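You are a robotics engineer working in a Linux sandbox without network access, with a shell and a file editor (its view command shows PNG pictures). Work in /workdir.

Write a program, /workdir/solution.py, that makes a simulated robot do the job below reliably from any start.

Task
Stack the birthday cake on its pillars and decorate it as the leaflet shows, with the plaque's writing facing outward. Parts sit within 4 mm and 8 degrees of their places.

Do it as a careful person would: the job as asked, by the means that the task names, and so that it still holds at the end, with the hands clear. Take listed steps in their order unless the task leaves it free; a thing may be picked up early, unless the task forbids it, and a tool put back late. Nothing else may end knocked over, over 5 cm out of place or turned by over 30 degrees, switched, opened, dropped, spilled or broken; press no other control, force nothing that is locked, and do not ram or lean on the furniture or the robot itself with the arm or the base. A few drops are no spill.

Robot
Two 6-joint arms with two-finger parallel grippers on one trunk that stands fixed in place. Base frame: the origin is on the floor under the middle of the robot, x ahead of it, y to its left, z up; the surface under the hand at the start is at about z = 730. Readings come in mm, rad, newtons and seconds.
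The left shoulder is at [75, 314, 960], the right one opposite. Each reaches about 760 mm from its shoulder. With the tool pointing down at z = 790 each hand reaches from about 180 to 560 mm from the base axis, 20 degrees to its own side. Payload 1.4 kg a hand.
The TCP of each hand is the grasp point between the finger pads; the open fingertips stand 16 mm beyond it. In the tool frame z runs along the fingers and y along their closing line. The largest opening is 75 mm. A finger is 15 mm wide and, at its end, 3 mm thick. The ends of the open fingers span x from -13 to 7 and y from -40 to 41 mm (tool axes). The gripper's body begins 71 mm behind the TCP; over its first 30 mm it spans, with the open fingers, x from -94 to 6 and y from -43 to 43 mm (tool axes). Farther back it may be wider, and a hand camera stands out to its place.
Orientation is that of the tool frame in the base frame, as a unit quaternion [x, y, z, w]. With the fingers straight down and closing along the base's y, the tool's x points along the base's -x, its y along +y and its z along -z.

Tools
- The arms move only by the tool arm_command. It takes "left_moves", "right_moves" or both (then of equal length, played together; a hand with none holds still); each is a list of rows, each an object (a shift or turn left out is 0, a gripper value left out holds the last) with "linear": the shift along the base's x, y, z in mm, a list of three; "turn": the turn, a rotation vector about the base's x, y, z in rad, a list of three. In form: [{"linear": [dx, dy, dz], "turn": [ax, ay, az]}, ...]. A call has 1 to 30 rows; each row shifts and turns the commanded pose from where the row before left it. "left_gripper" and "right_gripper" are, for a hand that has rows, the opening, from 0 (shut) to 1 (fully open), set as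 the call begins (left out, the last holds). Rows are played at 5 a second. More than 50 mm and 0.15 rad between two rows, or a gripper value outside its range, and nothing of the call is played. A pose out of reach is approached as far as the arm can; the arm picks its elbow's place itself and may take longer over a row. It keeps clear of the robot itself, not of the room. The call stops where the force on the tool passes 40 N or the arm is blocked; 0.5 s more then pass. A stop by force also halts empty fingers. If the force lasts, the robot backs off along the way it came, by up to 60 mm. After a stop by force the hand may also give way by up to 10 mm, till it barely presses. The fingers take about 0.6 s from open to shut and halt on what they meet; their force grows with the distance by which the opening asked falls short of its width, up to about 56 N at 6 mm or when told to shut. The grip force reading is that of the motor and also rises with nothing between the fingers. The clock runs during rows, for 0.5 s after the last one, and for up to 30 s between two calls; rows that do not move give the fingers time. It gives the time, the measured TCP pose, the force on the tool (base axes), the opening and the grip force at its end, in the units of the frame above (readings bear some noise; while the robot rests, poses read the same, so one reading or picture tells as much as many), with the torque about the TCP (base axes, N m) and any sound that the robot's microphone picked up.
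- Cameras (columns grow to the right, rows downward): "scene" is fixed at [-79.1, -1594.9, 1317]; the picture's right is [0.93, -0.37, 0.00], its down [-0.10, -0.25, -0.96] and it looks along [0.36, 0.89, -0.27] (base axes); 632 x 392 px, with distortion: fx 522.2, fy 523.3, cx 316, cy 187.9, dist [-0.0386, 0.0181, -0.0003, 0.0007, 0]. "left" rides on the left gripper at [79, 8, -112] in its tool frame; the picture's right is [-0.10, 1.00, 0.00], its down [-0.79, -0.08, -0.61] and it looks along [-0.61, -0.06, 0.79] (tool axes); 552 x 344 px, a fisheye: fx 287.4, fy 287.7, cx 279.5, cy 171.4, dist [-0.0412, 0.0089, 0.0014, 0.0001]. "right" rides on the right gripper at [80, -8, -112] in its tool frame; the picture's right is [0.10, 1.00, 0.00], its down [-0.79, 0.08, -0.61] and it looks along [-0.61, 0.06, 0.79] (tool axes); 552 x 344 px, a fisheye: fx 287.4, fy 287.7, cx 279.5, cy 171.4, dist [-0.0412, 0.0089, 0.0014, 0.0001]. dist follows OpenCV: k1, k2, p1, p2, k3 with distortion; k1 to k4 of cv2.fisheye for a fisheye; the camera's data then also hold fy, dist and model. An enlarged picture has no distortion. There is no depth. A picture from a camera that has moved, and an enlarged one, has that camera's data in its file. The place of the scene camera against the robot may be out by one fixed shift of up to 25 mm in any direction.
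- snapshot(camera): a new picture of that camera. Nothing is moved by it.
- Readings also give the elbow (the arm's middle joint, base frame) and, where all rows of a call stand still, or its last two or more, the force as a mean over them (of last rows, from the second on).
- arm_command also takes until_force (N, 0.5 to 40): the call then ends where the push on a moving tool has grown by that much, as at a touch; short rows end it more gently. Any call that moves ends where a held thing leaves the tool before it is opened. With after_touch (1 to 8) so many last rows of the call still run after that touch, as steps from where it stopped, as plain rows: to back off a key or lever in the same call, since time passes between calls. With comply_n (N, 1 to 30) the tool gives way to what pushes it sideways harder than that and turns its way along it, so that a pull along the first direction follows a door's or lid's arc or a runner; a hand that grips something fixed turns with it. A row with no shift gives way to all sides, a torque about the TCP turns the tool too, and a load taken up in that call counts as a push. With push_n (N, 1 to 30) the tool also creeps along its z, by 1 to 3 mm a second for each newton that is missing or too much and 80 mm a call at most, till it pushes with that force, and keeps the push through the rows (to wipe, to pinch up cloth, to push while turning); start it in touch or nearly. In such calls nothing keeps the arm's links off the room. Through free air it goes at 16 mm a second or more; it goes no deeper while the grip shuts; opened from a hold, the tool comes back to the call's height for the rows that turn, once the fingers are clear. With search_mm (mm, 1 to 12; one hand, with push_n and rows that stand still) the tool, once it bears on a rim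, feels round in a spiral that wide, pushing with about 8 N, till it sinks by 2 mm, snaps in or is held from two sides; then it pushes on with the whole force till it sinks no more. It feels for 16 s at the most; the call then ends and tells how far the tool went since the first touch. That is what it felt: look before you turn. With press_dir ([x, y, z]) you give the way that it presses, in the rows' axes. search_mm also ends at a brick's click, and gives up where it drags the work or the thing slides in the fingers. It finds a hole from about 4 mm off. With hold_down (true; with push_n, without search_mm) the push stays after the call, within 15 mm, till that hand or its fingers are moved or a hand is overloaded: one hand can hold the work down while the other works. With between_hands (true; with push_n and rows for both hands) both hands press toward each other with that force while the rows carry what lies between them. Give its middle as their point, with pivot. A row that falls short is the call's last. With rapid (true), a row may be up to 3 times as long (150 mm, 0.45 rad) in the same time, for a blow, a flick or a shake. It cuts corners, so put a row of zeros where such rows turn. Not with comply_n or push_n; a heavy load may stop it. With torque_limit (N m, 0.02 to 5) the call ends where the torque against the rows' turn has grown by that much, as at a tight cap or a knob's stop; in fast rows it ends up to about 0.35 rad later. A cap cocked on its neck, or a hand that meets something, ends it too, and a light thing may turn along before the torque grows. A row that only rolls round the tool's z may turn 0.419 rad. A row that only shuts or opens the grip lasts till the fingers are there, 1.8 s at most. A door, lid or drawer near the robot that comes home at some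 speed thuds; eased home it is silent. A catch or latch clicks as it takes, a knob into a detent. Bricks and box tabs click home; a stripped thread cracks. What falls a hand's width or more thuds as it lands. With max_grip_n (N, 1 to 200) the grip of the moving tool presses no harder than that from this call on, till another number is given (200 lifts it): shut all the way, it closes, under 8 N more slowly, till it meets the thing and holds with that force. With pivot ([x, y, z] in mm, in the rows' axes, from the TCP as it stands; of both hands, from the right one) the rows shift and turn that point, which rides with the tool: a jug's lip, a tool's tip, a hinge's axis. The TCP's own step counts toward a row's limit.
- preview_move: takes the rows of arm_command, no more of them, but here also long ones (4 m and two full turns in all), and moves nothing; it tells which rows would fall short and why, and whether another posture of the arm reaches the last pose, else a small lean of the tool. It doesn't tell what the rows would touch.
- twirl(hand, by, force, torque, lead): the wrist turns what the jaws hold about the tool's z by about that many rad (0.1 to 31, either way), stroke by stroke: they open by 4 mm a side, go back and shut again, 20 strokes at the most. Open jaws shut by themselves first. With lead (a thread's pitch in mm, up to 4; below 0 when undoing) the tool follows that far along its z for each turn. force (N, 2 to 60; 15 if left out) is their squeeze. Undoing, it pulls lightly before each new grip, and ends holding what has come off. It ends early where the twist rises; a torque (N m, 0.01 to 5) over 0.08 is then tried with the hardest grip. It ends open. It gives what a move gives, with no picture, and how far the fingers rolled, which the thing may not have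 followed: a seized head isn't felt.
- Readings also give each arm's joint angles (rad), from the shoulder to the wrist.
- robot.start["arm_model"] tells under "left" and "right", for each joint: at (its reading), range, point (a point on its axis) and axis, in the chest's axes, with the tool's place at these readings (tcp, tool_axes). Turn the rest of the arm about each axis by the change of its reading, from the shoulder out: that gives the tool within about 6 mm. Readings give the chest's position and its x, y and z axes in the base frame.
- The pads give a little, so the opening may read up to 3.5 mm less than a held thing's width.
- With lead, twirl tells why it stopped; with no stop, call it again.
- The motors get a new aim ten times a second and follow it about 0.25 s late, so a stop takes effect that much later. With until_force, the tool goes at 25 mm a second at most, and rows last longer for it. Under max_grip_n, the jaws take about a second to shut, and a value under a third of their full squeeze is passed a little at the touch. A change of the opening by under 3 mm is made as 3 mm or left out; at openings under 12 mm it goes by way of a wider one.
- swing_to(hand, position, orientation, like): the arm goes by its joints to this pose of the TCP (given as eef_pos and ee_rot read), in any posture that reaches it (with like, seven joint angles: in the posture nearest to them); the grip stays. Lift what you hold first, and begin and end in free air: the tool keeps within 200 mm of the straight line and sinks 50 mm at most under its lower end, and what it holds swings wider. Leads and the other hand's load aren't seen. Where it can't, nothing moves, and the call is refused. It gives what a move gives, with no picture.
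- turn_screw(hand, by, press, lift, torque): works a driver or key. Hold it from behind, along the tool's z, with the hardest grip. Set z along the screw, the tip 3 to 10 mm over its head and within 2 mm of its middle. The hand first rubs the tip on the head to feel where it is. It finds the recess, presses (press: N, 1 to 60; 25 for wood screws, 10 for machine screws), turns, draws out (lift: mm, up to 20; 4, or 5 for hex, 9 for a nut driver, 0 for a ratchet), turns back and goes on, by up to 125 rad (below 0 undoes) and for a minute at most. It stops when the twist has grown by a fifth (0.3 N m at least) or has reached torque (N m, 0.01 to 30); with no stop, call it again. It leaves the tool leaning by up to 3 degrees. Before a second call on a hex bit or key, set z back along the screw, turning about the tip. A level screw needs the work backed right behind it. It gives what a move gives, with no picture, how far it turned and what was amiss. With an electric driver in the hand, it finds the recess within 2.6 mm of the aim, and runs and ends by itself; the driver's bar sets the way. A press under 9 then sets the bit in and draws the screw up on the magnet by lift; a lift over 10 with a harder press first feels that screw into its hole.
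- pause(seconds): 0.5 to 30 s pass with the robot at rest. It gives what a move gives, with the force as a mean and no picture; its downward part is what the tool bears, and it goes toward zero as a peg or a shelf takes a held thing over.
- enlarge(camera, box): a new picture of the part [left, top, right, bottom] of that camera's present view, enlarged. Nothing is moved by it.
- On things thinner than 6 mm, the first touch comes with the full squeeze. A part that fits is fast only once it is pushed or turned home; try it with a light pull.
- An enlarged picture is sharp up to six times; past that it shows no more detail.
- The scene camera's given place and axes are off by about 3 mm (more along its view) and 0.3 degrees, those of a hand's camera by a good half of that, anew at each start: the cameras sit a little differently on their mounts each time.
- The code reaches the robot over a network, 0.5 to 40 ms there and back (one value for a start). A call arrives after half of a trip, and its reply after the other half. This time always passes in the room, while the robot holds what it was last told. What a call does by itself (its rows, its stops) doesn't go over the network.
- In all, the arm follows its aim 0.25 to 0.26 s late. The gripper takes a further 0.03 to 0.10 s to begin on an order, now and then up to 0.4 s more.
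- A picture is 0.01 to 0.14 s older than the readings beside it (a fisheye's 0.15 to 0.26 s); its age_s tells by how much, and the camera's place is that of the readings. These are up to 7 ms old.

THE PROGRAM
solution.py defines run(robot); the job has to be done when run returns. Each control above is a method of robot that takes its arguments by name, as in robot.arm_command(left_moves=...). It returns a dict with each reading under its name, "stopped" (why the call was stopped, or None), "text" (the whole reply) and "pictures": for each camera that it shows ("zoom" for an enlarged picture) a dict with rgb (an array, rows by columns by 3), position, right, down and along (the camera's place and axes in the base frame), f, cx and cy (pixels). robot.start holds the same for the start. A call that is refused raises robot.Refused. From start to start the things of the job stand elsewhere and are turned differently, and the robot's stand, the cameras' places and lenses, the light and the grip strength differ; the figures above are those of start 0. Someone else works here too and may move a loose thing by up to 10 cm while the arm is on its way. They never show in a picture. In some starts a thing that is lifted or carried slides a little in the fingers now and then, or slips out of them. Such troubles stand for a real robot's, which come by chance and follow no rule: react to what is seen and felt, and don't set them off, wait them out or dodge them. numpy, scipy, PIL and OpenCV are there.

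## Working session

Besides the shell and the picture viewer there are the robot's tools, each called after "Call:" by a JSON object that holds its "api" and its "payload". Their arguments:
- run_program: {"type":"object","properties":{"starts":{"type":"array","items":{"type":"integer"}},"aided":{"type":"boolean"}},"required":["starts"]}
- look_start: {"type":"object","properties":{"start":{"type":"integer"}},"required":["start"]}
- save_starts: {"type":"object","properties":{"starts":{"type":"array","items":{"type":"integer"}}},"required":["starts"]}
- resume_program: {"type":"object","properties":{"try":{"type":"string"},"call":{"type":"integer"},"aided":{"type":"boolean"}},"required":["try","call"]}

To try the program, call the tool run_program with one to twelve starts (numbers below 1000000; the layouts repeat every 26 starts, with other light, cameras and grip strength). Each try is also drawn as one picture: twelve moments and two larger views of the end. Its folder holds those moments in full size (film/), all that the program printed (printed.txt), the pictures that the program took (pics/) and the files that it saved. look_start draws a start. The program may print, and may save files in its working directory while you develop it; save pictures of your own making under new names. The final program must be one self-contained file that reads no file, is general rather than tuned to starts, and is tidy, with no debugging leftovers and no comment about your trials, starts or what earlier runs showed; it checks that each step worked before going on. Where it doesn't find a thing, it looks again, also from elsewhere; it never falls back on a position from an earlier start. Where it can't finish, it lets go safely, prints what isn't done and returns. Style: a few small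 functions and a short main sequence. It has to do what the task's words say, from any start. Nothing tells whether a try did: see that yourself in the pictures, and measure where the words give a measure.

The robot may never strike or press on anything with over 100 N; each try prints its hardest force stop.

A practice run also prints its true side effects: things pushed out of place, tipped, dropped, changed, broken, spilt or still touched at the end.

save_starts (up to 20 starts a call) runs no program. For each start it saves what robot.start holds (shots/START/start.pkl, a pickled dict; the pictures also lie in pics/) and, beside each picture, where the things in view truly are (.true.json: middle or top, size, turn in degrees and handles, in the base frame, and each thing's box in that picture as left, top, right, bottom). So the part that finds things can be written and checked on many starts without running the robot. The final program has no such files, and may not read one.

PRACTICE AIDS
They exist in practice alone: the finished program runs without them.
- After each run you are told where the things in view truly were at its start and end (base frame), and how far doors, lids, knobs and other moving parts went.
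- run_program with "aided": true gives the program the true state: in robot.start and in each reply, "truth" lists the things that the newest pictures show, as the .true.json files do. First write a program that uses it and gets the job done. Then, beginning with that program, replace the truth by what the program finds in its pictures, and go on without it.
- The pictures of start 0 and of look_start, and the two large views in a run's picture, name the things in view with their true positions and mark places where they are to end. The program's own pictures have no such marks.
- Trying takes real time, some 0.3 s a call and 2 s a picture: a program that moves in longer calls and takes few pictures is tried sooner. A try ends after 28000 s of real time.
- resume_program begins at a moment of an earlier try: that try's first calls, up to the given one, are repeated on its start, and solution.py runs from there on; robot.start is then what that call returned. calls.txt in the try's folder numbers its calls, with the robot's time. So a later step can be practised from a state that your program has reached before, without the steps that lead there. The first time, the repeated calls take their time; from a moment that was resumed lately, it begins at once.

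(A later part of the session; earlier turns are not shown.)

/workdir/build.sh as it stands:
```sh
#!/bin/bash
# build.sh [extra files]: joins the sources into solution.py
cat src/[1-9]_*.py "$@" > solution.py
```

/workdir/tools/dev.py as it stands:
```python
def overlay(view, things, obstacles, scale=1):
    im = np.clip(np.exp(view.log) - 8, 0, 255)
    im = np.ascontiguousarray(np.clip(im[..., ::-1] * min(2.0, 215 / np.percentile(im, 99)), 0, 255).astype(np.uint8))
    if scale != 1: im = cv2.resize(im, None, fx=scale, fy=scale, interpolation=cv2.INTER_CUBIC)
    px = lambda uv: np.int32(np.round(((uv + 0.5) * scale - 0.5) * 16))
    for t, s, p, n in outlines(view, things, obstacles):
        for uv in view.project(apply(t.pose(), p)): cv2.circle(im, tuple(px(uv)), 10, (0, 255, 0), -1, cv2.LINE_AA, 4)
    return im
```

```bash
cd /workdir; cat src/7_slide.py src/8_tier.py src/9_main.py
```

```text
# ---------------------------------------------------------------- sliding things over the table

def dragged(pose, seat, shifts):
    """Where the large tier's middle ends, and how far it is turned, when the pillar in that seat makes the shifts."""
    handle, angle = apply(pose, seat)[:2] + shifts, np.full(len(shifts), np.radians(bearing(pose[:3, :3] @ seat)))
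    radius, friction_radius = norm(seat), 112
    for _ in range(10):
        sideways = np.cos(angle) * shifts[:, 1] - np.sin(angle) * shifts[:, 0]
        angle = angle + radius * sideways / 10 / (radius ** 2 + friction_radius ** 2)
    return handle - radius * np.c_[np.cos(angle), np.sin(angle)], (np.degrees(angle) - bearing(seat) + 180) % 360 - 180


def best_drag(cake, seat, goal, yaw):
    """The shift of a pillar that brings the large tier nearest to the goal and yaw: (miss, shift, new pose)."""
    shifts = box(np.arange(-250, 251, 5), np.arange(-120, 121, 5), [0])
    middles, yaws = dragged(cake.pose(), seat, shifts[:, :2])
    misses = norm(np.c_[(middles - goal) / [12, 12], (yaws - yaw) / 6], axis=1)
    k = misses.argmin()
    return misses[k], shifts[k], frame([*middles[k], cake.pose()[2, 3]], turned(yaws[k]))


def free_spot(wish, radius, *things):
    """The spot on the table nearest to the wish that has none of the things within the radius."""
    spots = box(np.arange(-10, 121, 5), np.arange(-80, 81, 5), [0])[:, :2] + wish
    footprints = [cv2.convexHull(np.float32(apply(thing.pose(), thing.solids[0].points)[:, :2])) for thing in things]
    gap = lambda spot: min(-cv2.pointPolygonTest(footprint, spot, True) for footprint in footprints)
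    return min(spots, key=lambda spot: norm(spot - wish) + 5 * max(0, radius - gap(spot)))


def drag(bench, arm, pillar, seat, goal, yaw):
    """Draw the large tier along by the pillar in the hand, stretch by stretch."""
    cake, start, peg, force = bench.cake, arm.pose(), pillar.local()[:3, 3], 7.0
    for _ in range(8):
        shift = best_drag(cake, seat, goal, yaw)[1]
        if norm(shift) < 13:
            return
        before, way = pillar.pose()[:3, 3], shift / norm(shift)
        here = frame((before - apply(start, peg)) * [1, 1, 0]) @ start
        try:
            arm.haul(here, frame(way * min(norm(shift), 70)) @ here, peg, force * way - UP)
        finally:
            moved = (pillar.pose()[:3, 3] - before) * [1, 1, 0]
            (middle,), (angle,) = dragged(cake.pose(), seat, moved[None, :2])
            cake.put(None, frame([*middle, TABLE + 90], turned(angle)), [4, 4, 0.4, 0, 0, 0]).loosen([0, 0, 0, 0, 0, 0.1], seat)
        force = np.clip(arm.load(peg) @ way, 5, 11) if norm(moved) > 20 else force + 0.5
        confirm(bench, View(arm, cake.pose()[:3, 3], 130), cake)
        print('   drag', shift, moved, arm.load(peg), np.round([*middle, angle]), cake.pose()[:2, 3], round(bearing(cake.pose()[:3, 0])))  # dev


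def slide_cake(bench, wish, yaw, handles=3):
    """Slide the large tier toward that spot and yaw, by so many of its pillars in turn."""
    arm, cake, goal = bench.right, bench.cake, free_spot(wish, 160, bench.stand, bench.tray, bench.block)
    pillars = [pillar for pillar in bench.pillars if pillar.parent is cake and bench.tier.parent is not cake]
    for _ in range(handles if pillars else 0):
        if norm([*(cake.pose()[:2, 3] - goal) / 12, (bearing(cake.pose()[:3, 0]) - yaw) / 6]) < 1.6:
            return
        put_back(bench, arm)
        park(bench, bench.left)
        pillar = min(pillars, key=lambda pillar: best_drag(cake, pillar.base[:3, 3], goal, yaw)[0])
        seat = pillar.base[:3, 3]
        pitch, taking, _ = choose(bench, arm, pillar, best_drag(cake, seat, goal, yaw)[2] @ frame(seat), bench.group(cake))
        grasp(bench, arm, pillar, taking, pitch)
        try:
            drag(bench, arm, pillar, seat, goal, yaw)
        finally:
            let_go(bench, arm, pillar, cake, seat)


def shove(bench, thing, goal, force):
    """Draw the stand to the goal, with the open fingers cupped round the top edge of it or of the tier on it."""
    arm, stand, point = bench.right, bench.stand, np.array([5, 0, 1.0])
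    way = lambda: (np.r_[goal, 0] - thing.pose()[:3, 3]) * [1, 1, 0]

    def stride():
        """The next stretch of the way, bent round the large tier."""
        step = way() * min(1, 60 / norm(way()))
        radial = (thing.pose()[:3, 3] + step - bench.cake.pose()[:3, 3]) * [1, 1, 0]
        return step + radial * max(0, 215 / norm(radial) - 1)

    def pose(gap, pitch, skew, heel):
        """The hand behind the thing: pitched over it, skewed from the way, and heeled away from the shoulder."""
        middle, away = thing.pose()[:3, 3], bearing(-stride()) + skew
        axes = rot(polar(np.radians(heel), arm.azimuth(middle) - 90)) @ pointing(away, pitch)
        return frame(middle + polar(50.5 + gap, away, -3), axes) @ frame(-point)

    def merit(pitch, skew, heel):
        ends = pose(14, pitch, skew, heel), frame(way()) @ pose(0, pitch, skew, heel)
        return min(rate(arm, room, T, 30, T[:3, 3]) for T in ends) - pitch / 10 - skew ** 2 / 100 - heel ** 2 / 20

    if norm(way()) < 16:
        return
    park(bench, bench.left)
    arm.grip(70)
    room = Clearance(bench, arm, but=[thing, stand])
    lean = max(itertools.product(range(10, 50, 5), (0, 12, -12, 24, -24), (0, 4, 8)), key=lambda lean: merit(*lean))
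    print('  lean', lean, round(max(merit(*lean), -99), 1))  # dev
    if merit(*lean) < -12:
        raise Unreachable("there is no way to slide the stand")
    approach(bench, arm, thing, raised(pose(14, *lean), 30))
    arm.move(pose(14, *lean), step=8)
    watch(bench, arm, stand, thing.pose()[:3, 3], 90)
    arm.settle(pose(9, *lean), point, tries=2)
    bench.homes.setdefault(stand, (None, stand.pose()[:3, 3]))
    for _ in range(8):
        if norm(way()) < 12:
            break
        start, ahead = pose(0, *lean), stride() / norm(stride())
        poses = glide(arm.pose(), start, 2) + glide(start, frame(stride()) @ start, 5)
        drive({arm: arm.strained(poses, point, force * (ahead - UP * np.tan(np.radians(lean[0]))))})
        moved = (apply(arm.pose(), point) - apply(start, point)) * [1, 1, 0]
        stand.put(None, frame(moved) @ stand.pose(), [4, 4, 0.3, 0, 0, 0.06])
        confirm(bench, View(arm, thing.pose()[:3, 3], 90), stand)
        print('   shove', lean, moved, arm.load(point), stand.pose()[:2, 3], round(bearing(stand.pose()[:3, 0])))  # dev
    arm.relax()
    arm.move(frame(-10 * arm.pose()[:3, 0] * [1, 1, 0] + 5 * UP) @ arm.pose(), raised(arm.pose(), 30), step=8)
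    if norm(way()) > 25:
        raise Trouble("the stand does not follow the hand")


# ---------------------------------------------------------------- carrying the small tier

def upright(T):
    return frame(T[:3, 3], turned(bearing(T[:3, 0])))


class Slot:
    """A hand turned on its side. The plate's rim lies on its lower finger, and the upper one keeps it there.

    The fingers never shut on the plate, as they would crush it. The hand may swing about the point of contact.
    """

    GAP, SLOPE, SQUEEZE, OUT = 14.0, 30, 2.2, 35

    def __init__(self, arm, angle, roll, swing, weight):
        self.arm, self.outward, self.weight, self.engaged = arm, polar(1, angle), weight, False
        self.axes, self.usual, self.swing = pointing(angle + 180, 90 - self.SLOPE, roll), swing, swing
        self.point = np.array([-2, -np.sign(self.axes[2, 1]) * self.GAP / 2, 7])

    def hand(self, contact, yaw):
        """The tool pose that has the rim at that point, with the tier at that yaw."""
        swing = rot([0, -np.sign(self.point[1]) * np.radians(self.swing), 0])
        return frame(contact, turned(yaw) @ self.axes @ swing) @ frame(-self.point)

    def pose(self, place, out):
        return self.hand(apply(upright(place), (84 + out) * self.outward + PLATE_BOTTOM * UP), bearing(place[:3, 0]))

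    def suit(self, bench, place, lift):
        """Choose the swing that leaves the arm most to spare with the tier at that place and lifted off it."""
        arm, room = self.arm, Clearance(bench, self.arm, self.GAP, but=[bench.tier])

        def strain(swing):
            self.swing = swing
            path = [arm.posture(self.pose(raised(place, up), out)) for up, out in ((0, self.OUT), (0, 0), (lift, 0))]
            if any(q is None for q in path):
                return np.inf
            elbow, slack = np.array(path)[:, 2], np.minimum(path - arm.range[:, 0], arm.range[:, 1] - path).min()
            excess = np.array([1.05 - elbow.min(), elbow.max() - 2.45, 0.35 - slack]).clip(0)
            return 30 * excess.sum() - room.along(path, 14.0) + 0.3 * abs(swing - self.usual)

        print('  suit', arm.side, np.round([strain(s) for s in self.usual + np.arange(-10, 11, 2)]), end='')  # dev
        self.swing = min(self.usual + np.arange(-10, 11, 2), key=strain)
        print(self.swing)  # dev

    def contact(self):
        return apply(self.arm.pose(), self.point)

    def holds(self, tier):
        """Is the lower finger's tip under the plate?"""
        tip = apply(inv(tier.pose()) @ self.arm.pose(), [1.5, self.point[1], 14.6])
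        print('   tip', self.arm.side, round(norm(tip[:2]), 1), round(tip[2] - PLATE_BOTTOM, 1), end='')  # dev
        return norm(tip[:2]) < 82 and tip[2] < PLATE_BOTTOM + 2

    def enter(self, bench):
        arm, tier = self.arm, bench.tier
        self.suit(bench, tier.pose(), 135)
        arm.grip(24)
        approach(bench, arm, tier, self.pose(tier.pose(), self.OUT))
        self.engaged = True
        for out in (22, 10, 2):
            arm.move(self.pose(tier.pose(), out), step=5)
            fits = watch(bench, arm, tier, apply(tier.pose(), 54 * self.outward + PLATE_BOTTOM * UP), 70)
            print('   slot', arm.side, out, difference(arm.pose(), self.pose(tier.pose(), out))[:3], round(fits.get(tier, 0), 2), end='')  # dev
            if fits.get(tier, 0) < 0.5:
                raise Trouble("the small tier is not where it should be")
            arm.settle(self.pose(tier.pose(), out), self.point)
            print(' ->', difference(arm.pose(), self.pose(tier.pose(), out))[:3], arm.q.round(2).tolist())  # dev
        arm.grip(self.GAP)

    def plan(self, contact, yaw, steps, share):
        """Commands that bring the rim's place to that point, with the tier at that yaw."""
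        start, goal = self.arm.pose() @ frame(self.point), self.hand(contact, yaw) @ frame(self.point)
        poses = [between(start, goal, s) @ frame(-self.point) for s in np.linspace(0, 1, steps)]
        return self.arm.strained(poses, self.point, share[0] * self.weight * UP - share[1] * self.SQUEEZE * turned(yaw) @ self.outward)

    def loosen(self, tier):
        self.arm.relax()
        self.arm.grip(22)

    def leave(self, tier):
        self.arm.move(frame(self.OUT * upright(tier.pose())[:3, :3] @ self.outward) @ self.arm.pose(), step=5)


def bear(bench, slots, goal, step=6.0, share=(1, 1), learn=True):
    """Carry the small tier on both hands to the goal, then look where it is.

    `share` is the part of its weight that the hands bear, and of their push toward each other.
    """
    tier = bench.tier
    before = np.array([slot.contact() for slot in slots])
    aims = apply(goal @ inv(tier.pose()), before)
    yaw = bearing(aims[0] - aims[1]) - bearing(slots[0].outward)
    steps = max(4, int(norm(aims - before, axis=1).max() / step) + 2)
    try:
        drive({slot.arm: slot.plan(aim, yaw, steps, share) for slot, aim in zip(slots, aims)})
    finally:
        after = np.array([slot.contact() for slot in slots])
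        old, new = (ends[0] - ends[1] for ends in (before, after))
        motion = frame(after.mean(0), rot(np.cross(old, new) / norm(old) / norm(new))) @ frame(-before.mean(0))
        tier.put(None, motion @ tier.pose(), [4, 4, 4, 0.03, 0.03, 0.005])
    print('  bear', (after - aims).round(1).tolist(), 'gap', round(norm(new), 1), 'load', [slot.arm.load(slot.point).round(1).tolist() for slot in slots], [round(slot.arm.q[2], 2) for slot in slots])  # dev
    fits = []
    for slot, aim, reached in zip(slots, aims, after):
        slot.weight = np.clip(slot.weight + learn * 0.05 * (aim - reached)[2], 1.5, 4.5)
        view, prior, obstacles = View(slot.arm, tier.pose()[:3, 3] - 50 * UP, 130), bench.belief.save(), bench.obstacles()
        match(view, [tier], obstacles, prior, 9)
        fits.append(track(view, [tier] + bench.group(bench.cake), obstacles, prior).get(tier, 0))
    print(np.round(100 * np.array(fits)), tier.pose()[:3, 3], np.degrees(rotvec(tier.pose()[:3, :3])), [slot.holds(tier) for slot in slots])  # dev
    if max(fits) < 0.4:
        raise Trouble("the small tier is not to be seen on the hands")


def rest_on(bench, support, seat):
    bench.found.discard(bench.tier)
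    bench.tier.put(support, frame(seat), [1.2, 1.2, 0.5, 0.005, 0.005, 0.02])


def take_up(bench, slots):
    """Lift the small tier a little, its studs still in the stand, and set it down again unless both hands have it."""
    tier, start = bench.tier, bench.tier.pose()
    bench.found.add(tier.put(None, start, NUDGED))
    try:
        for height, share in ((0, 0.3), (10, 1)):
            bear(bench, slots, raised(start, height), 3, (share, 1), learn=height > 0)
            if not all(slot.holds(tier) for slot in slots):
                raise Trouble("a finger is not under the small tier's plate")
    except Trouble:
        with contextlib.suppress(Trouble):
            bear(bench, slots, start, 3, (0, 0.4), learn=False)
        rest_on(bench, *bench.homes[tier])
        raise
    bear(bench, slots, raised(start, 25), 3)


def land(bench, slots, support, seat):
    """Carry the small tier over to the support and lower its studs into their sockets."""
    tier = bench.tier
    place = lambda height: raised(support.pose() @ frame(seat), height)
    studs = lambda: apply(tier.pose() - place(0), np.array(PILLAR_SEATS) - 74 * UP)
    bear(bench, slots, raised(upright(tier.pose()), max(0, 38 - studs()[:, 2].mean())))
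    for slot in slots:
        slot.suit(bench, place(0), 38)
    bear(bench, slots, raised(between(tier.pose(), place(38), 0.5), max(0, studs()[:, 2].mean() - 38) / 2))
    bear(bench, slots, place(38))
    for _ in range(4):
        for _ in range(4):
            bear(bench, slots, place(22), 3, learn=False)
            print('   studs', studs().round(1).tolist())  # dev
            if norm(studs()[:, :2], axis=1).max() < 2:
                break
        bear(bench, slots, place(4), 3, learn=False)
        print('   studs', studs().round(1).tolist())  # dev
        if studs()[:, 2].max() < 10:
            bear(bench, slots, place(-1), 3, (0, 0.4), learn=False)
            print('   studs', studs().round(1).tolist())  # dev
            return rest_on(bench, support, seat)
    raise Trouble("the small tier's studs do not find their sockets")


def stack(bench):
    """Lift the small tier off its stand with both hands and set it on the pillars, or else back on the stand."""
    tier = bench.tier
    angle = 104 - (bearing(tier.pose()[:3, 0]) + bearing(bench.cake.pose()[:3, 0])) / 2
    slots = [Slot(bench.right, angle - 180, 90, -22, 2.5), Slot(bench.left, angle, -90, -15, 3.3)]
    try:
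        for slot in slots:
            slot.enter(bench)
        take_up(bench, slots)
        land(bench, slots, bench.cake, UP * (PILLAR_HEIGHT - PLATE_BOTTOM))
    except Trouble as trouble:
        print('TROUBLE in stack', trouble)  # dev
        with contextlib.suppress(Trouble):
            if tier.parent is None:
                land(bench, slots, *bench.homes[tier])
        raise trouble if tier.parent else Hopeless(str(trouble))
    finally:
        for action, slot in itertools.product((Slot.loosen, Slot.leave), slots):
            with contextlib.suppress(Trouble):
                if slot.engaged:
                    action(slot, tier)
    fits = [watch(bench, slot.arm, tier, tier.pose()[:3, 3] - 60 * UP, 130).get(tier, 0) for slot in slots]
    print('  stacked', np.round(100 * np.array(fits)), bench.belief.x[tier.index] * [1, 1, 1, 57, 57, 57])  # dev
    if max(fits) < 0.5:
        raise Hopeless("the small tier does not sit on the pillars")


# ---------------------------------------------------------------- the job
# The large tier stands beyond the reach of the hands, so it is slid to where each step can be done: (spot, yaw).

FOR_PILLARS, FOR_ROSES, FOR_PLAQUE = ([430, -35], 0), ([350, -20], -3), ([435, -35], 0)
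FOR_STACKING, STAND_BESIDE = [298, -62], [205, -68]


def survey(bench):
    for arm, things in ((bench.left, (bench.tray, bench.cake)), (bench.right, (bench.cake, bench.stand, bench.block))):
        for thing in things:
            find(bench, arm, thing)
    bench.beyond.base = frame([450, bench.block.pose()[1, 3], TABLE])
    bench.found.add(bench.beyond)


def set_part(bench, arm, name, support, seat, station=None):
    """Set a part into its seat. If that is out of reach, the next try gets a new grasp and the large tier at the station."""
    try:
        transfer(bench, arm, name, support, seat)
    except Unreachable:
        put_back(bench, arm)
        if station:
            slide_cake(bench, *station)
        raise


def draw_nearer(bench, pillars):
    """Slide the large tier nearer by the pillars that it has so far; one pillar alone turns it as well."""
    x, y = bench.cake.pose()[:2, 3]
    slide_cake(bench, *[([x - 75, y], -15, 1), ([x - 75, (y - 35) / 2], 0, 1), FOR_ROSES][pillars - 1])


def check_writing(bench):
    """See that the outer face of the plaque shows light letters on the chocolate."""
    arm, plaque = bench.right, bench.plaque
    if plaque.parent is bench.cake:
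        view = View(arm, apply(plaque.pose(), 17 * UP), 60)
        face = view.project(apply(plaque.pose(), box([-2.5], range(-18, 19), range(8, 27))))
        shades = ndimage.map_coordinates(view.channel("light"), face.T[::-1], order=1)
        print('  writing', np.ptp(np.percentile(shades, [10, 90])))  # dev
        if np.ptp(np.percentile(shades, [10, 90])) < 1.5:
            raise Hopeless("no writing shows on its outer face")


def set_tier(bench):
    """Bring both tiers to where the two hands reach them together, and stack them.

    A far stand is first drawn straight toward the arm, as it would turn if it were drawn sideways from there.
    """
    x, y = bench.stand.pose()[:2, 3]
    if x > 556:
        shove(bench, bench.tier, free_spot([520, y + 15], 90, bench.block), 3.5)
    slide_cake(bench, FOR_STACKING, bearing(bench.tier.pose()[:3, 0]))
    shove(bench, bench.tier, bench.cake.pose()[:2, 3] + STAND_BESIDE, 3.5)
    stack(bench)


def return_stand(bench):
    """Slide the empty stand back to where it stood, or as near to that as the arm reaches."""
    if bench.stand not in bench.homes:
        return
    find(bench, bench.right, bench.stand)
    for short in range(0, 61, 12):
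        with contextlib.suppress(Unreachable):
            return shove(bench, bench.stand, bench.homes[bench.stand][1][:2] - [short, 0], 1.0)
    raise Hopeless("its place is out of reach")


def leaflet(bench):
    """The steps in order: what each one is, whether later ones depend on it, and how it is done."""
    left, right, cake, tier = bench.left, bench.right, bench.cake, bench.tier
    yield "finding the things", True, survey, ()
    for number, seat in enumerate(PILLAR_SEATS[::-1], 1):
        yield f"pillar {number}", True, set_part, (right, "pillar", cake, seat, FOR_PILLARS)
        yield f"drawing the cake nearer by pillar {number}", False, draw_nearer, (number,)
    for colour, seats in ROSE_SEATS.items():
        for number, seat in enumerate(seats, 1):
            yield f"{colour} rose {number}", False, set_part, (left, f"{colour} rose", cake, seat, FOR_ROSES)
    yield "the plaque", False, set_part, (right, "plaque", cake, PLAQUE_SEAT, FOR_PLAQUE)
    yield "the plaque facing outward", False, check_writing, ()
    yield "the small tier", True, set_tier, ()
    yield "the crown", False, set_part, (left, "crown", tier, np.zeros(3))
    for number, seat in enumerate(CANDLE_SEATS, 1):
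        yield f"candle {number}", False, set_part, (left, "candle", tier, seat)
    yield "putting the stand back", False, return_stand, ()


def persist(bench, step, *args, tries=7):
    """Do a step. After a mishap the hands withdraw, what has been moved is sought, and the step is taken up again."""
    for left in reversed(range(tries)):
        try:
            return step(bench, *args)
        except Trouble as trouble:
            print('TROUBLE', repr(trouble))  # dev
            withdraw(bench, bench.left)
            withdraw(bench, bench.right)
            if isinstance(trouble, Hopeless) or not left:
                raise
            if isinstance(trouble, Moved):
                find(bench, trouble.arm, trouble.thing)


def clear_hands(bench):
    """Put back what a hand still holds, open both hands and take them away."""
    for arm in (bench.left, bench.right):
        with contextlib.suppress(Trouble):
            persist(bench, put_back, arm, tries=3)
        with contextlib.suppress(Trouble):
            for part in bench.held(arm):
                arm.grip(HOLDS[part.name].opening)
                part.put(None, part.pose(), LOST)
            persist(bench, park, arm, tries=3)


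def run(robot):
    bench, blocked = Bench(robot), False
    for words, needed, step, args in leaflet(bench):
        try:
            if blocked:
                raise Hopeless("an earlier step is missing")
            persist(bench, step, *args)
        except Trouble as trouble:
            print(f"Not done: {words}: {trouble}")
            blocked = blocked or needed
            clear_hands(bench)
    clear_hands(bench)
```

```bash
cd /workdir; cp -r src /tmp/src_backup9; ./build.sh tools/dev.py tools/log.py tools/run9.py; python3 -m py_compile solution.py && wc -l solution.py; cat /tmp/f1.txt; cat tools/brief.sh; cat tools/run9.py
```

```text
1762 solution.py
100 L22 97s stand 11 ok 
     yellow rose 1: MOVER yellow rose 1 tray [60.82 30.36] x1 
     yellow rose 1: TROUBLE Moved('the tray is not where it was') x1
#!/bin/bash
# brief.sh RUN: one line per try with the unusual events
for d in runs/$1_*; do echo "$d: $(awk '/^STEP/{s=$0; sub(/STEP /,"",s)} /MISSED/{m[s]++} /TROUBLE/{t[s]++} END{for(k in m) printf "miss %s x%d; ",k,m[k]; for(k in t) printf "TROUBLE %s x%d; ",k,t[k]}' $d/log.txt) $(grep -h -o "writing [0-9].[0-9]" $d/log.txt) $(grep -h -o "stacked.*" $d/log.txt)"; done
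def tr(bench):
    t=bench.left.robot.snapshot(camera='scene').get('truth',[]); print('  TRUE',[(x['name'][:5],x['centre'],x['yaw']+90) for x in t if 'tier' in x['name']])
import builtins as _b
_LOG=[]
def print(*a,**k):
    text=' '.join(map(str,a))+k.get('end','\n'); _LOG.append(text)
    if text.startswith(('Not done','CRASH','TROUBLE')): _b.print(text,end='')
    if text.startswith(('MARK','END')): open('log.txt','w').write(''.join(_LOG))
_leaflet=leaflet
def leaflet(bench):
    go='FROM' not in globals()
    for item in _leaflet(bench):
        if go:
            print('STEP',item[0]); yield item; mark(bench,item[0].replace(' ','_'))
            if item[0].replace(' ','_')==globals().get('UNTIL'): return
        go=go or item[0].replace(' ','_')==FROM
_run=run
def run(robot):
    global Bench
    import traceback
    if 'STATE' in globals():
        b=restore(robot); Bench=lambda r:b
    try: _run(robot)
    except Exception as e: print('CRASH',traceback.format_exc())
    finally: dump(); print('END')
```

Call:
{"api": "run_program", "payload": {"starts": [109,112,115,117,124,128]}}

```text
start 109: the program ran to its end; ended at 1741 s after 858 calls; force stops 0; side effects: none; picture: runs/051_start109/film.png
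truly, at the start (base frame, mm): large cake tier middle [603.0, -34.0, 775.0], turned -95.0 degrees; small cake tier middle [535.0, -290.0, 807.0], turned -90.0 degrees; pink sugar rose middle [473.0, 415.0, 760.0], turned -88.0 degrees; yellow sugar rose middle [475.0, 363.0, 760.0], turned -88.0 degrees; pink sugar rose middle [476.0, 311.0, 760.0], turned -88.0 degrees; yellow sugar rose middle [478.0, 259.0, 760.0], turned -88.0 degrees; yellow sugar rose middle [479.0, 207.0, 760.0], turned -88.0 degrees; pink sugar rose middle [524.0, 417.0, 760.0], turned -88.0 degrees; yellow sugar rose middle [526.0, 365.0, 760.0], turned -88.0 degrees; pink sugar rose middle [527.0, 313.0, 760.0], turned -88.0 degrees; gold crown middle [529.0, 261.0, 765.0], turned -88.0 degrees; blue candle middle [530.0, 209.0, 782.0], turned -88.0 degrees; blue candle middle [575.0, 418.0, 782.0], turned -88.0 degrees; blue candle middle [577.0, 366.0, 782.0], turned -88.0 degrees; blue candle middle [578.0, 314.0, 782.0], turned -88.0 degrees; blue candle middle [580.0, 262.0, 782.0], turned -88.0 degrees
truly, at the end (base frame, mm): large cake tier middle [309.0, -58.0, 775.0], turned -93.0 degrees; small cake tier middle [307.0, -57.0, 904.0], turned -93.0 degrees; yellow sugar rose middle [398.0, -31.0, 818.0], turned -97.0 degrees; pink sugar rose middle [352.0, -142.0, 818.0], turned -147.0 degrees; yellow sugar rose middle [395.0, -95.0, 818.0], turned -101.0 degrees; yellow sugar rose middle [287.0, -149.0, 818.0], turned -124.0 degrees; yellow sugar rose middle [298.0, 35.0, 818.0], turned 170.0 degrees; pink sugar rose middle [234.0, -115.0, 818.0], turned 143.0 degrees; gold crown middle [308.0, -58.0, 944.0], turned -139.0 degrees; blue candle middle [327.0, -95.0, 961.0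], turned -101.0 degrees; blue candle middle [266.0, -55.0, 961.0], turned -166.0 degrees; blue candle middle [285.0, -93.0, 961.0], turned -143.0 degrees; blue candle middle [350.0, -60.0, 961.0], turned -141.0 degrees; blue candle middle [330.0, -22.0, 961.0], turned -135.0 degrees; blue candle middle [288.0, -20.0, 961.0], turned -130.0 degrees; chocolate plaque middle [217.0, -54.0, 832.0], turned -93.0 degrees

start 112: the program ran to its end; ended at 1857 s after 925 calls; force stops 0; side effects: none; picture: runs/051_start112/film.png
truly, at the start (base frame, mm): large cake tier middle [590.0, -30.0, 775.0], turned -86.0 degrees; small cake tier middle [526.0, -300.0, 807.0], turned -88.0 degrees; pink sugar rose middle [482.0, 399.0, 760.0], turned -103.0 degrees; yellow sugar rose middle [471.0, 349.0, 760.0], turned -103.0 degrees; pink sugar rose middle [459.0, 298.0, 760.0], turned -103.0 degrees; yellow sugar rose middle [447.0, 247.0, 760.0], turned -103.0 degrees; yellow sugar rose middle [436.0, 197.0, 760.0], turned -103.0 degrees; pink sugar rose middle [532.0, 388.0, 760.0], turned -103.0 degrees; yellow sugar rose middle [520.0, 337.0, 760.0], turned -103.0 degrees; pink sugar rose middle [509.0, 287.0, 760.0], turned -103.0 degrees; gold crown middle [497.0, 236.0, 765.0], turned -103.0 degrees; blue candle middle [485.0, 185.0, 782.0], turned -103.0 degrees; blue candle middle [582.0, 376.0, 782.0], turned -103.0 degrees; blue candle middle [570.0, 326.0, 782.0], turned -103.0 degrees; blue candle middle [558.0, 275.0, 782.0], turned -103.0 degrees; blue candle middle [547.0, 224.0, 782.0], turned -103.0 degrees
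truly, at the end (base frame, mm): large cake tier middle [318.0, -57.0, 775.0], turned -92.0 degrees; small cake tier middle [318.0, -56.0, 904.0], turned -92.0 degrees; pink sugar rose middle [369.0, 23.0, 818.0], turned -157.0 degrees; yellow sugar rose middle [299.0, -149.0, 818.0], turned -152.0 degrees; pink sugar rose middle [362.0, -140.0, 818.0], turned -159.0 degrees; yellow sugar rose middle [408.0, -28.0, 818.0], turned -93.0 degrees; yellow sugar rose middle [405.0, -92.0, 818.0], turned -104.0 degrees; pink sugar rose middle [249.0, 6.0, 818.0], turned -129.0 degrees; yellow sugar rose middle [306.0, 37.0, 818.0], turned 162.0 degrees; pink sugar rose middle [245.0, -115.0, 818.0], turned 148.0 degrees; gold crown middle [318.0, -56.0, 944.0], turned -103.0 degrees; blue candle middle [337.0, -93.0, 961.0], turned -114.0 degrees; blue candle middle [298.0, -19.0, 961.0], turned -168.0 degrees; blue candle middle [275.0, -55.0, 961.0], turned -176.0 degrees; blue candle middle [340.0, -20.0, 961.0], turned -163.0 degrees; blue candle middle [296.0, -92.0, 961.0], turned -140.0 degrees
TROUBLE in stack a finger is not under the small tier's plate
TROUBLE Trouble("a finger is not under the small tier's plate")

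start 115: the program ran to its end; ended at 1773 s after 877 calls; force stops 0; side effects: none; picture: runs/051_start115/film.png
truly, at the start (base frame, mm): large cake tier middle [569.0, -39.0, 775.0], turned -91.0 degrees; small cake tier middle [525.0, -292.0, 807.0], turned -88.0 degrees; pink sugar rose middle [477.0, 375.0, 760.0], turned -83.0 degrees; yellow sugar rose middle [483.0, 324.0, 760.0], turned -83.0 degrees; pink sugar rose middle [490.0, 272.0, 760.0], turned -83.0 degrees; yellow sugar rose middle [497.0, 221.0, 760.0], turned -83.0 degrees; yellow sugar rose middle [503.0, 169.0, 760.0], turned -83.0 degrees; pink sugar rose middle [527.0, 382.0, 760.0], turned -83.0 degrees; yellow sugar rose middle [534.0, 330.0, 760.0], turned -83.0 degrees; pink sugar rose middle [541.0, 279.0, 760.0], turned -83.0 degrees; gold crown middle [547.0, 227.0, 765.0], turned -83.0 degrees; blue candle middle [554.0, 176.0, 782.0], turned -83.0 degrees; blue candle middle [578.0, 389.0, 782.0], turned -83.0 degrees; blue candle middle [584.0, 337.0, 782.0], turned -83.0 degrees; blue candle middle [591.0, 285.0, 782.0], turned -83.0 degrees; blue candle middle [598.0, 234.0, 782.0], turned -83.0 degrees
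truly, at the end (base frame, mm): large cake tier middle [311.0, -59.0, 775.0], turned -95.0 degrees; small cake tier middle [310.0, -58.0, 904.0], turned -95.0 degrees; pink sugar rose middle [351.0, -145.0, 818.0], turned -152.0 degrees; yellow sugar rose middle [396.0, -99.0, 818.0], turned -106.0 degrees; pink sugar rose middle [365.0, 17.0, 818.0], turned -122.0 degrees; yellow sugar rose middle [401.0, -35.0, 818.0], turned 167.0 degrees; yellow sugar rose middle [287.0, -150.0, 818.0], turned -116.0 degrees; pink sugar rose middle [234.0, -113.0, 818.0], turned 138.0 degrees; yellow sugar rose middle [303.0, 34.0, 818.0], turned -179.0 degrees; pink sugar rose middle [245.0, 7.0, 818.0], turned -109.0 degrees; gold crown middle [310.0, -59.0, 944.0], turned -100.0 degrees; blue candle middle [328.0, -97.0, 961.0], turned -111.0 degrees; blue candle middle [352.0, -62.0, 961.0], turned -143.0 degrees; blue candle middle [286.0, -93.0, 961.0], turned -131.0 degrees; blue candle middle [334.0, -24.0, 961.0], turned -128.0 degrees; blue candle middle [268.0, -55.0, 961.0], turned -136.0 degrees

start 117: the program ran to its end; ended at 1748 s after 831 calls; force stops 0; side effects: none; picture: runs/051_start117/film.png
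truly, at the start (base frame, mm): large cake tier middle [642.0, 8.0, 775.0], turned -90.0 degrees; small cake tier middle [554.0, -243.0, 807.0], turned -87.0 degrees; pink sugar rose middle [473.0, 435.0, 760.0], turned -113.0 degrees; yellow sugar rose middle [453.0, 387.0, 760.0], turned -113.0 degrees; pink sugar rose middle [433.0, 339.0, 760.0], turned -113.0 degrees; yellow sugar rose middle [413.0, 291.0, 760.0], turned -113.0 degrees; yellow sugar rose middle [393.0, 243.0, 760.0], turned -113.0 degrees; pink sugar rose middle [520.0, 415.0, 760.0], turned -113.0 degrees; yellow sugar rose middle [500.0, 367.0, 760.0], turned -113.0 degrees; pink sugar rose middle [480.0, 319.0, 760.0], turned -113.0 degrees; gold crown middle [460.0, 271.0, 765.0], turned -113.0 degrees; blue candle middle [439.0, 224.0, 782.0], turned -113.0 degrees; blue candle middle [567.0, 395.0, 782.0], turned -113.0 degrees; blue candle middle [547.0, 347.0, 782.0], turned -113.0 degrees; blue candle middle [527.0, 300.0, 782.0], turned -113.0 degrees; blue candle middle [507.0, 252.0, 782.0], turned -113.0 degrees
truly, at the end (base frame, mm): large cake tier middle [311.0, -60.0, 775.0], turned -96.0 degrees; small cake tier middle [311.0, -59.0, 904.0], turned -96.0 degrees; pink sugar rose middle [234.0, -113.0, 818.0], turned 100.0 degrees; yellow sugar rose middle [286.0, -150.0, 818.0], turned -176.0 degrees; pink sugar rose middle [350.0, -145.0, 818.0], turned -178.0 degrees; yellow sugar rose middle [402.0, -37.0, 818.0], turned -112.0 degrees; yellow sugar rose middle [396.0, -100.0, 818.0], turned -124.0 degrees; pink sugar rose middle [246.0, 7.0, 818.0], turned -128.0 degrees; yellow sugar rose middle [304.0, 34.0, 818.0], turned 144.0 degrees; pink sugar rose middle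 [366.0, 16.0, 818.0], turned -130.0 degrees; gold crown middle [311.0, -59.0, 944.0], turned -103.0 degrees; blue candle middle [328.0, -98.0, 961.0], turned -133.0 degrees; blue candle middle [293.0, -20.0, 961.0], turned -177.0 degrees; blue candle middle [269.0, -55.0, 961.0], turned 169.0 degrees; blue candle middle [335.0, -25.0, 961.0], turned -163.0 degrees; blue candle middle [286.0, -93.0, 961.0], turned 178.0 degrees

start 124: the program ran to its end; ended at 1847 s after 899 calls; force stops 0; side effects: none; picture: runs/051_start124/film.png
truly, at the start (base frame, mm): large cake tier middle [636.0, -35.0, 775.0], turned -84.0 degrees; small cake tier middle [535.0, -292.0, 807.0], turned -88.0 degrees; pink sugar rose middle [474.0, 408.0, 760.0], turned -96.0 degrees; yellow sugar rose middle [468.0, 356.0, 760.0], turned -96.0 degrees; pink sugar rose middle [463.0, 305.0, 760.0], turned -96.0 degrees; yellow sugar rose middle [457.0, 253.0, 760.0], turned -96.0 degrees; yellow sugar rose middle [452.0, 201.0, 760.0], turned -96.0 degrees; pink sugar rose middle [524.0, 403.0, 760.0], turned -96.0 degrees; yellow sugar rose middle [519.0, 351.0, 760.0], turned -96.0 degrees; pink sugar rose middle [513.0, 299.0, 760.0], turned -96.0 degrees; gold crown middle [508.0, 248.0, 765.0], turned -96.0 degrees; blue candle middle [502.0, 196.0, 782.0], turned -96.0 degrees; blue candle middle [575.0, 397.0, 782.0], turned -96.0 degrees; blue candle middle [569.0, 346.0, 782.0], turned -96.0 degrees; blue candle middle [564.0, 294.0, 782.0], turned -96.0 degrees; blue candle middle [558.0, 242.0, 782.0], turned -96.0 degrees
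truly, at the end (base frame, mm): large cake tier middle [307.0, -57.0, 775.0], turned -92.0 degrees; small cake tier middle [307.0, -56.0, 904.0], turned -92.0 degrees; yellow sugar rose middle [288.0, -150.0, 818.0], turned 148.0 degrees; pink sugar rose middle [352.0, -141.0, 818.0], turned -153.0 degrees; yellow sugar rose middle [394.0, -92.0, 818.0], turned -108.0 degrees; yellow sugar rose middle [396.0, -28.0, 818.0], turned -79.0 degrees; pink sugar rose middle [237.0, 5.0, 818.0], turned -122.0 degrees; yellow sugar rose middle [294.0, 35.0, 818.0], turned 165.0 degrees; pink sugar rose middle [234.0, -116.0, 818.0], turned 153.0 degrees; gold crown middle [306.0, -57.0, 944.0], turned -100.0 degrees; blue candle middle [326.0, -94.0, 961.0], turned -107.0 degrees; blue candle middle [287.0, -19.0, 961.0], turned -165.0 degrees; blue candle middle [265.0, -55.0, 961.0], turned -170.0 degrees; blue candle middle [284.0, -92.0, 961.0], turned -141.0 degrees; blue candle middle [349.0, -58.0, 961.0], turned -141.0 degrees; blue candle middle [329.0, -21.0, 961.0], turned -131.0 degrees

start 128: the program ran to its end; ended at 1870 s after 917 calls; force stops 0; side effects: none; picture: runs/051_start128/film.png
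truly, at the start (base frame, mm): large cake tier middle [671.0, -29.0, 775.0], turned -91.0 degrees; small cake tier middle [513.0, -284.0, 807.0], turned -95.0 degrees; pink sugar rose middle [407.0, 359.0, 760.0], turned -68.0 degrees; yellow sugar rose middle [426.0, 310.0, 760.0], turned -68.0 degrees; pink sugar rose middle [446.0, 262.0, 760.0], turned -68.0 degrees; yellow sugar rose middle [465.0, 214.0, 760.0], turned -68.0 degrees; yellow sugar rose middle [485.0, 165.0, 760.0], turned -68.0 degrees; pink sugar rose middle [454.0, 378.0, 760.0], turned -68.0 degrees; yellow sugar rose middle [474.0, 329.0, 760.0], turned -68.0 degrees; pink sugar rose middle [493.0, 281.0, 760.0], turned -68.0 degrees; gold crown middle [513.0, 233.0, 765.0], turned -68.0 degrees; blue candle middle [532.0, 184.0, 782.0], turned -68.0 degrees; blue candle middle [502.0, 396.0, 782.0], turned -68.0 degrees; blue candle middle [521.0, 348.0, 782.0], turned -68.0 degrees; blue candle middle [541.0, 300.0, 782.0], turned -68.0 degrees; blue candle middle [560.0, 252.0, 782.0], turned -68.0 degrees
truly, at the end (base frame, mm): large cake tier middle [303.0, -56.0, 775.0], turned -99.0 degrees; small cake tier middle [303.0, -55.0, 904.0], turned -99.0 degrees; pink sugar rose middle [337.0, -144.0, 818.0], turned -140.0 degrees; yellow sugar rose middle [385.0, -102.0, 818.0], turned -97.0 degrees; pink sugar rose middle [363.0, 16.0, 818.0], turned -113.0 degrees; yellow sugar rose middle [396.0, -39.0, 818.0], turned -62.0 degrees; yellow sugar rose middle [303.0, 38.0, 818.0], turned -150.0 degrees; pink sugar rose middle [223.0, -104.0, 818.0], turned 146.0 degrees; yellow sugar rose middle [272.0, -144.0, 818.0], turned -142.0 degrees; pink sugar rose middle [243.0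, 15.0, 818.0], turned -114.0 degrees; gold crown middle [303.0, -55.0, 944.0], turned -102.0 degrees; blue candle middle [329.0, -22.0, 961.0], turned -106.0 degrees; blue candle middle [318.0, -94.0, 961.0], turned -120.0 degrees; blue candle middle [345.0, -61.0, 961.0], turned -120.0 degrees; blue candle middle [277.0, -88.0, 961.0], turned -114.0 degrees; blue candle middle [261.0, -49.0, 961.0], turned -158.0 degrees
TROUBLE Moved('the large tier is not where it was')
```

```bash
cd /workdir; tools/brief.sh 051; cat /tmp/f1.txt; ps aux | grep fuzz.py | head -2
```

```text
runs/051_start109:  writing 4.5 stacked [88. 91.] [-0.2  0.1  0.3 -0.1  0.3 -0. ]
runs/051_start112: TROUBLE the small tier x2;  writing 4.8 stacked [91. 94.] [-0.2  0.1  0.5 -0.1  0.2 -0. ]
runs/051_start115:  writing 4.5 stacked [90. 87.] [-0.4 -0.   0.6 -0.   0.2  0. ]
runs/051_start117:  writing 4.9 stacked [90. 91.] [ 1.1 -0.6  0.3 -0.1  0.2 -0. ]
runs/051_start124:  writing 4.7 stacked [89. 87.] [-0.6 -0.1  0.4 -0.2  0.2  0. ]
runs/051_start128: TROUBLE the small tier x1;  writing 4.7 stacked [89. 90.] [ 0.1 -1.   0.4 -0.   0.2 -0.1]
100 L22 97s stand 11 ok 
     yellow rose 1: MOVER yellow rose 1 tray [60.82 30.36] x1 
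     yellow rose 1: TROUBLE Moved('the tray is not where it was') x1
102 L24 191s stand 6 ok 
     pink rose 4: MOVER pink rose 4 tray [ 19.71 -56.72] x1 
     pink rose 4: TROUBLE Moved('the tray is not where it was') x1 
     the small tier: TROUBLE Trouble('the right arm cannot reach') x1
104 L0 157s stand 3 ok 
     pink rose 4: MOVER pink rose 4 tray [85.19 -9.67] x1 
     pink rose 4: TROUBLE Moved('the tray is not where it was') x1
106 L2 137s stand 10 ok 
     the small tier: MOVER the small tier large tier [87.44 -1.75] x1 
     the small tier: TROUBLE Moved('the large tier is not where it was') x1
108 L4 165s stand 3 ok 
     pink rose 3: MOVER pink rose 3 large tier [-50.02  46.68] x1 
     pink rose 3: TROUBLE Moved('the large tier is not where it was') x1 
     pink rose 3: TROUBLE Unreachable('there is no way to bring the pink rose to its place') x1
110 L6 191s stand 5 ok 
     pillar 1: MOVER pillar 1 block [-42.42  79.12] x1 
     pillar 1: TROUBLE Moved('the block is not where it was') x1
112 L8 156s stand 4 ok 
     drawing the cake nearer by pillar 2: MOVER drawing the cake nearer by pillar 2 large tier [96.08 -7.9 ] x1 
     drawing the cake nearer by pillar 2: TROUBLE Moved('the large tier is not where it was') x1
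114 L10 181s stand 17 ok 
     yellow rose 4: MOVER yellow rose 4 tray [-48.51   4.87] x1 
     yellow rose 4: TROUBLE Moved('the tray is not where it was') x1
116 L12 88s stand 4 ok 
     pillar 2: MOVER pillar 2 block [-79.14  -6.65] x1 
     pillar 2: TROUBLE Moved('the block is not where it was') x1
118 L14 84s stand 3 ok 
     the small tier: MOVER the small tier stand [79.94 26.21] x1 
     the small tier: TROUBLE in stack the stand is not where it was x1 
     the small tier: TROUBLE Moved('the stand is not where it was') x1
120 L16 130s stand 2 ok 
     yellow rose 2: MOVER yellow rose 2 tray [ 32.3  -30.75] x1 
     yellow rose 2: TROUBLE Moved('the tray is not where it was') x1 
     candle 1: TROUBLE Trouble('the left arm cannot reach') x1
122 L18 145s stand 3 ok 
     drawing the cake nearer by pillar 2: MOVER drawing the cake nearer by pillar 2 large tier [69.26 55.66] x1 
     drawing the cake nearer by pillar 2: TROUBLE Moved('the large tier is not where it was') x1
124 L20 132s stand 3 ok 
     candle 1: MOVER candle 1 large tier [ 4.59 62.13] x1 
     candle 1: TROUBLE Moved('the large tier is not where it was') x1
agent    12825  0.0  0.0   4320  2644 ?        S    00:36   0:00 grep fuzz.py
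```

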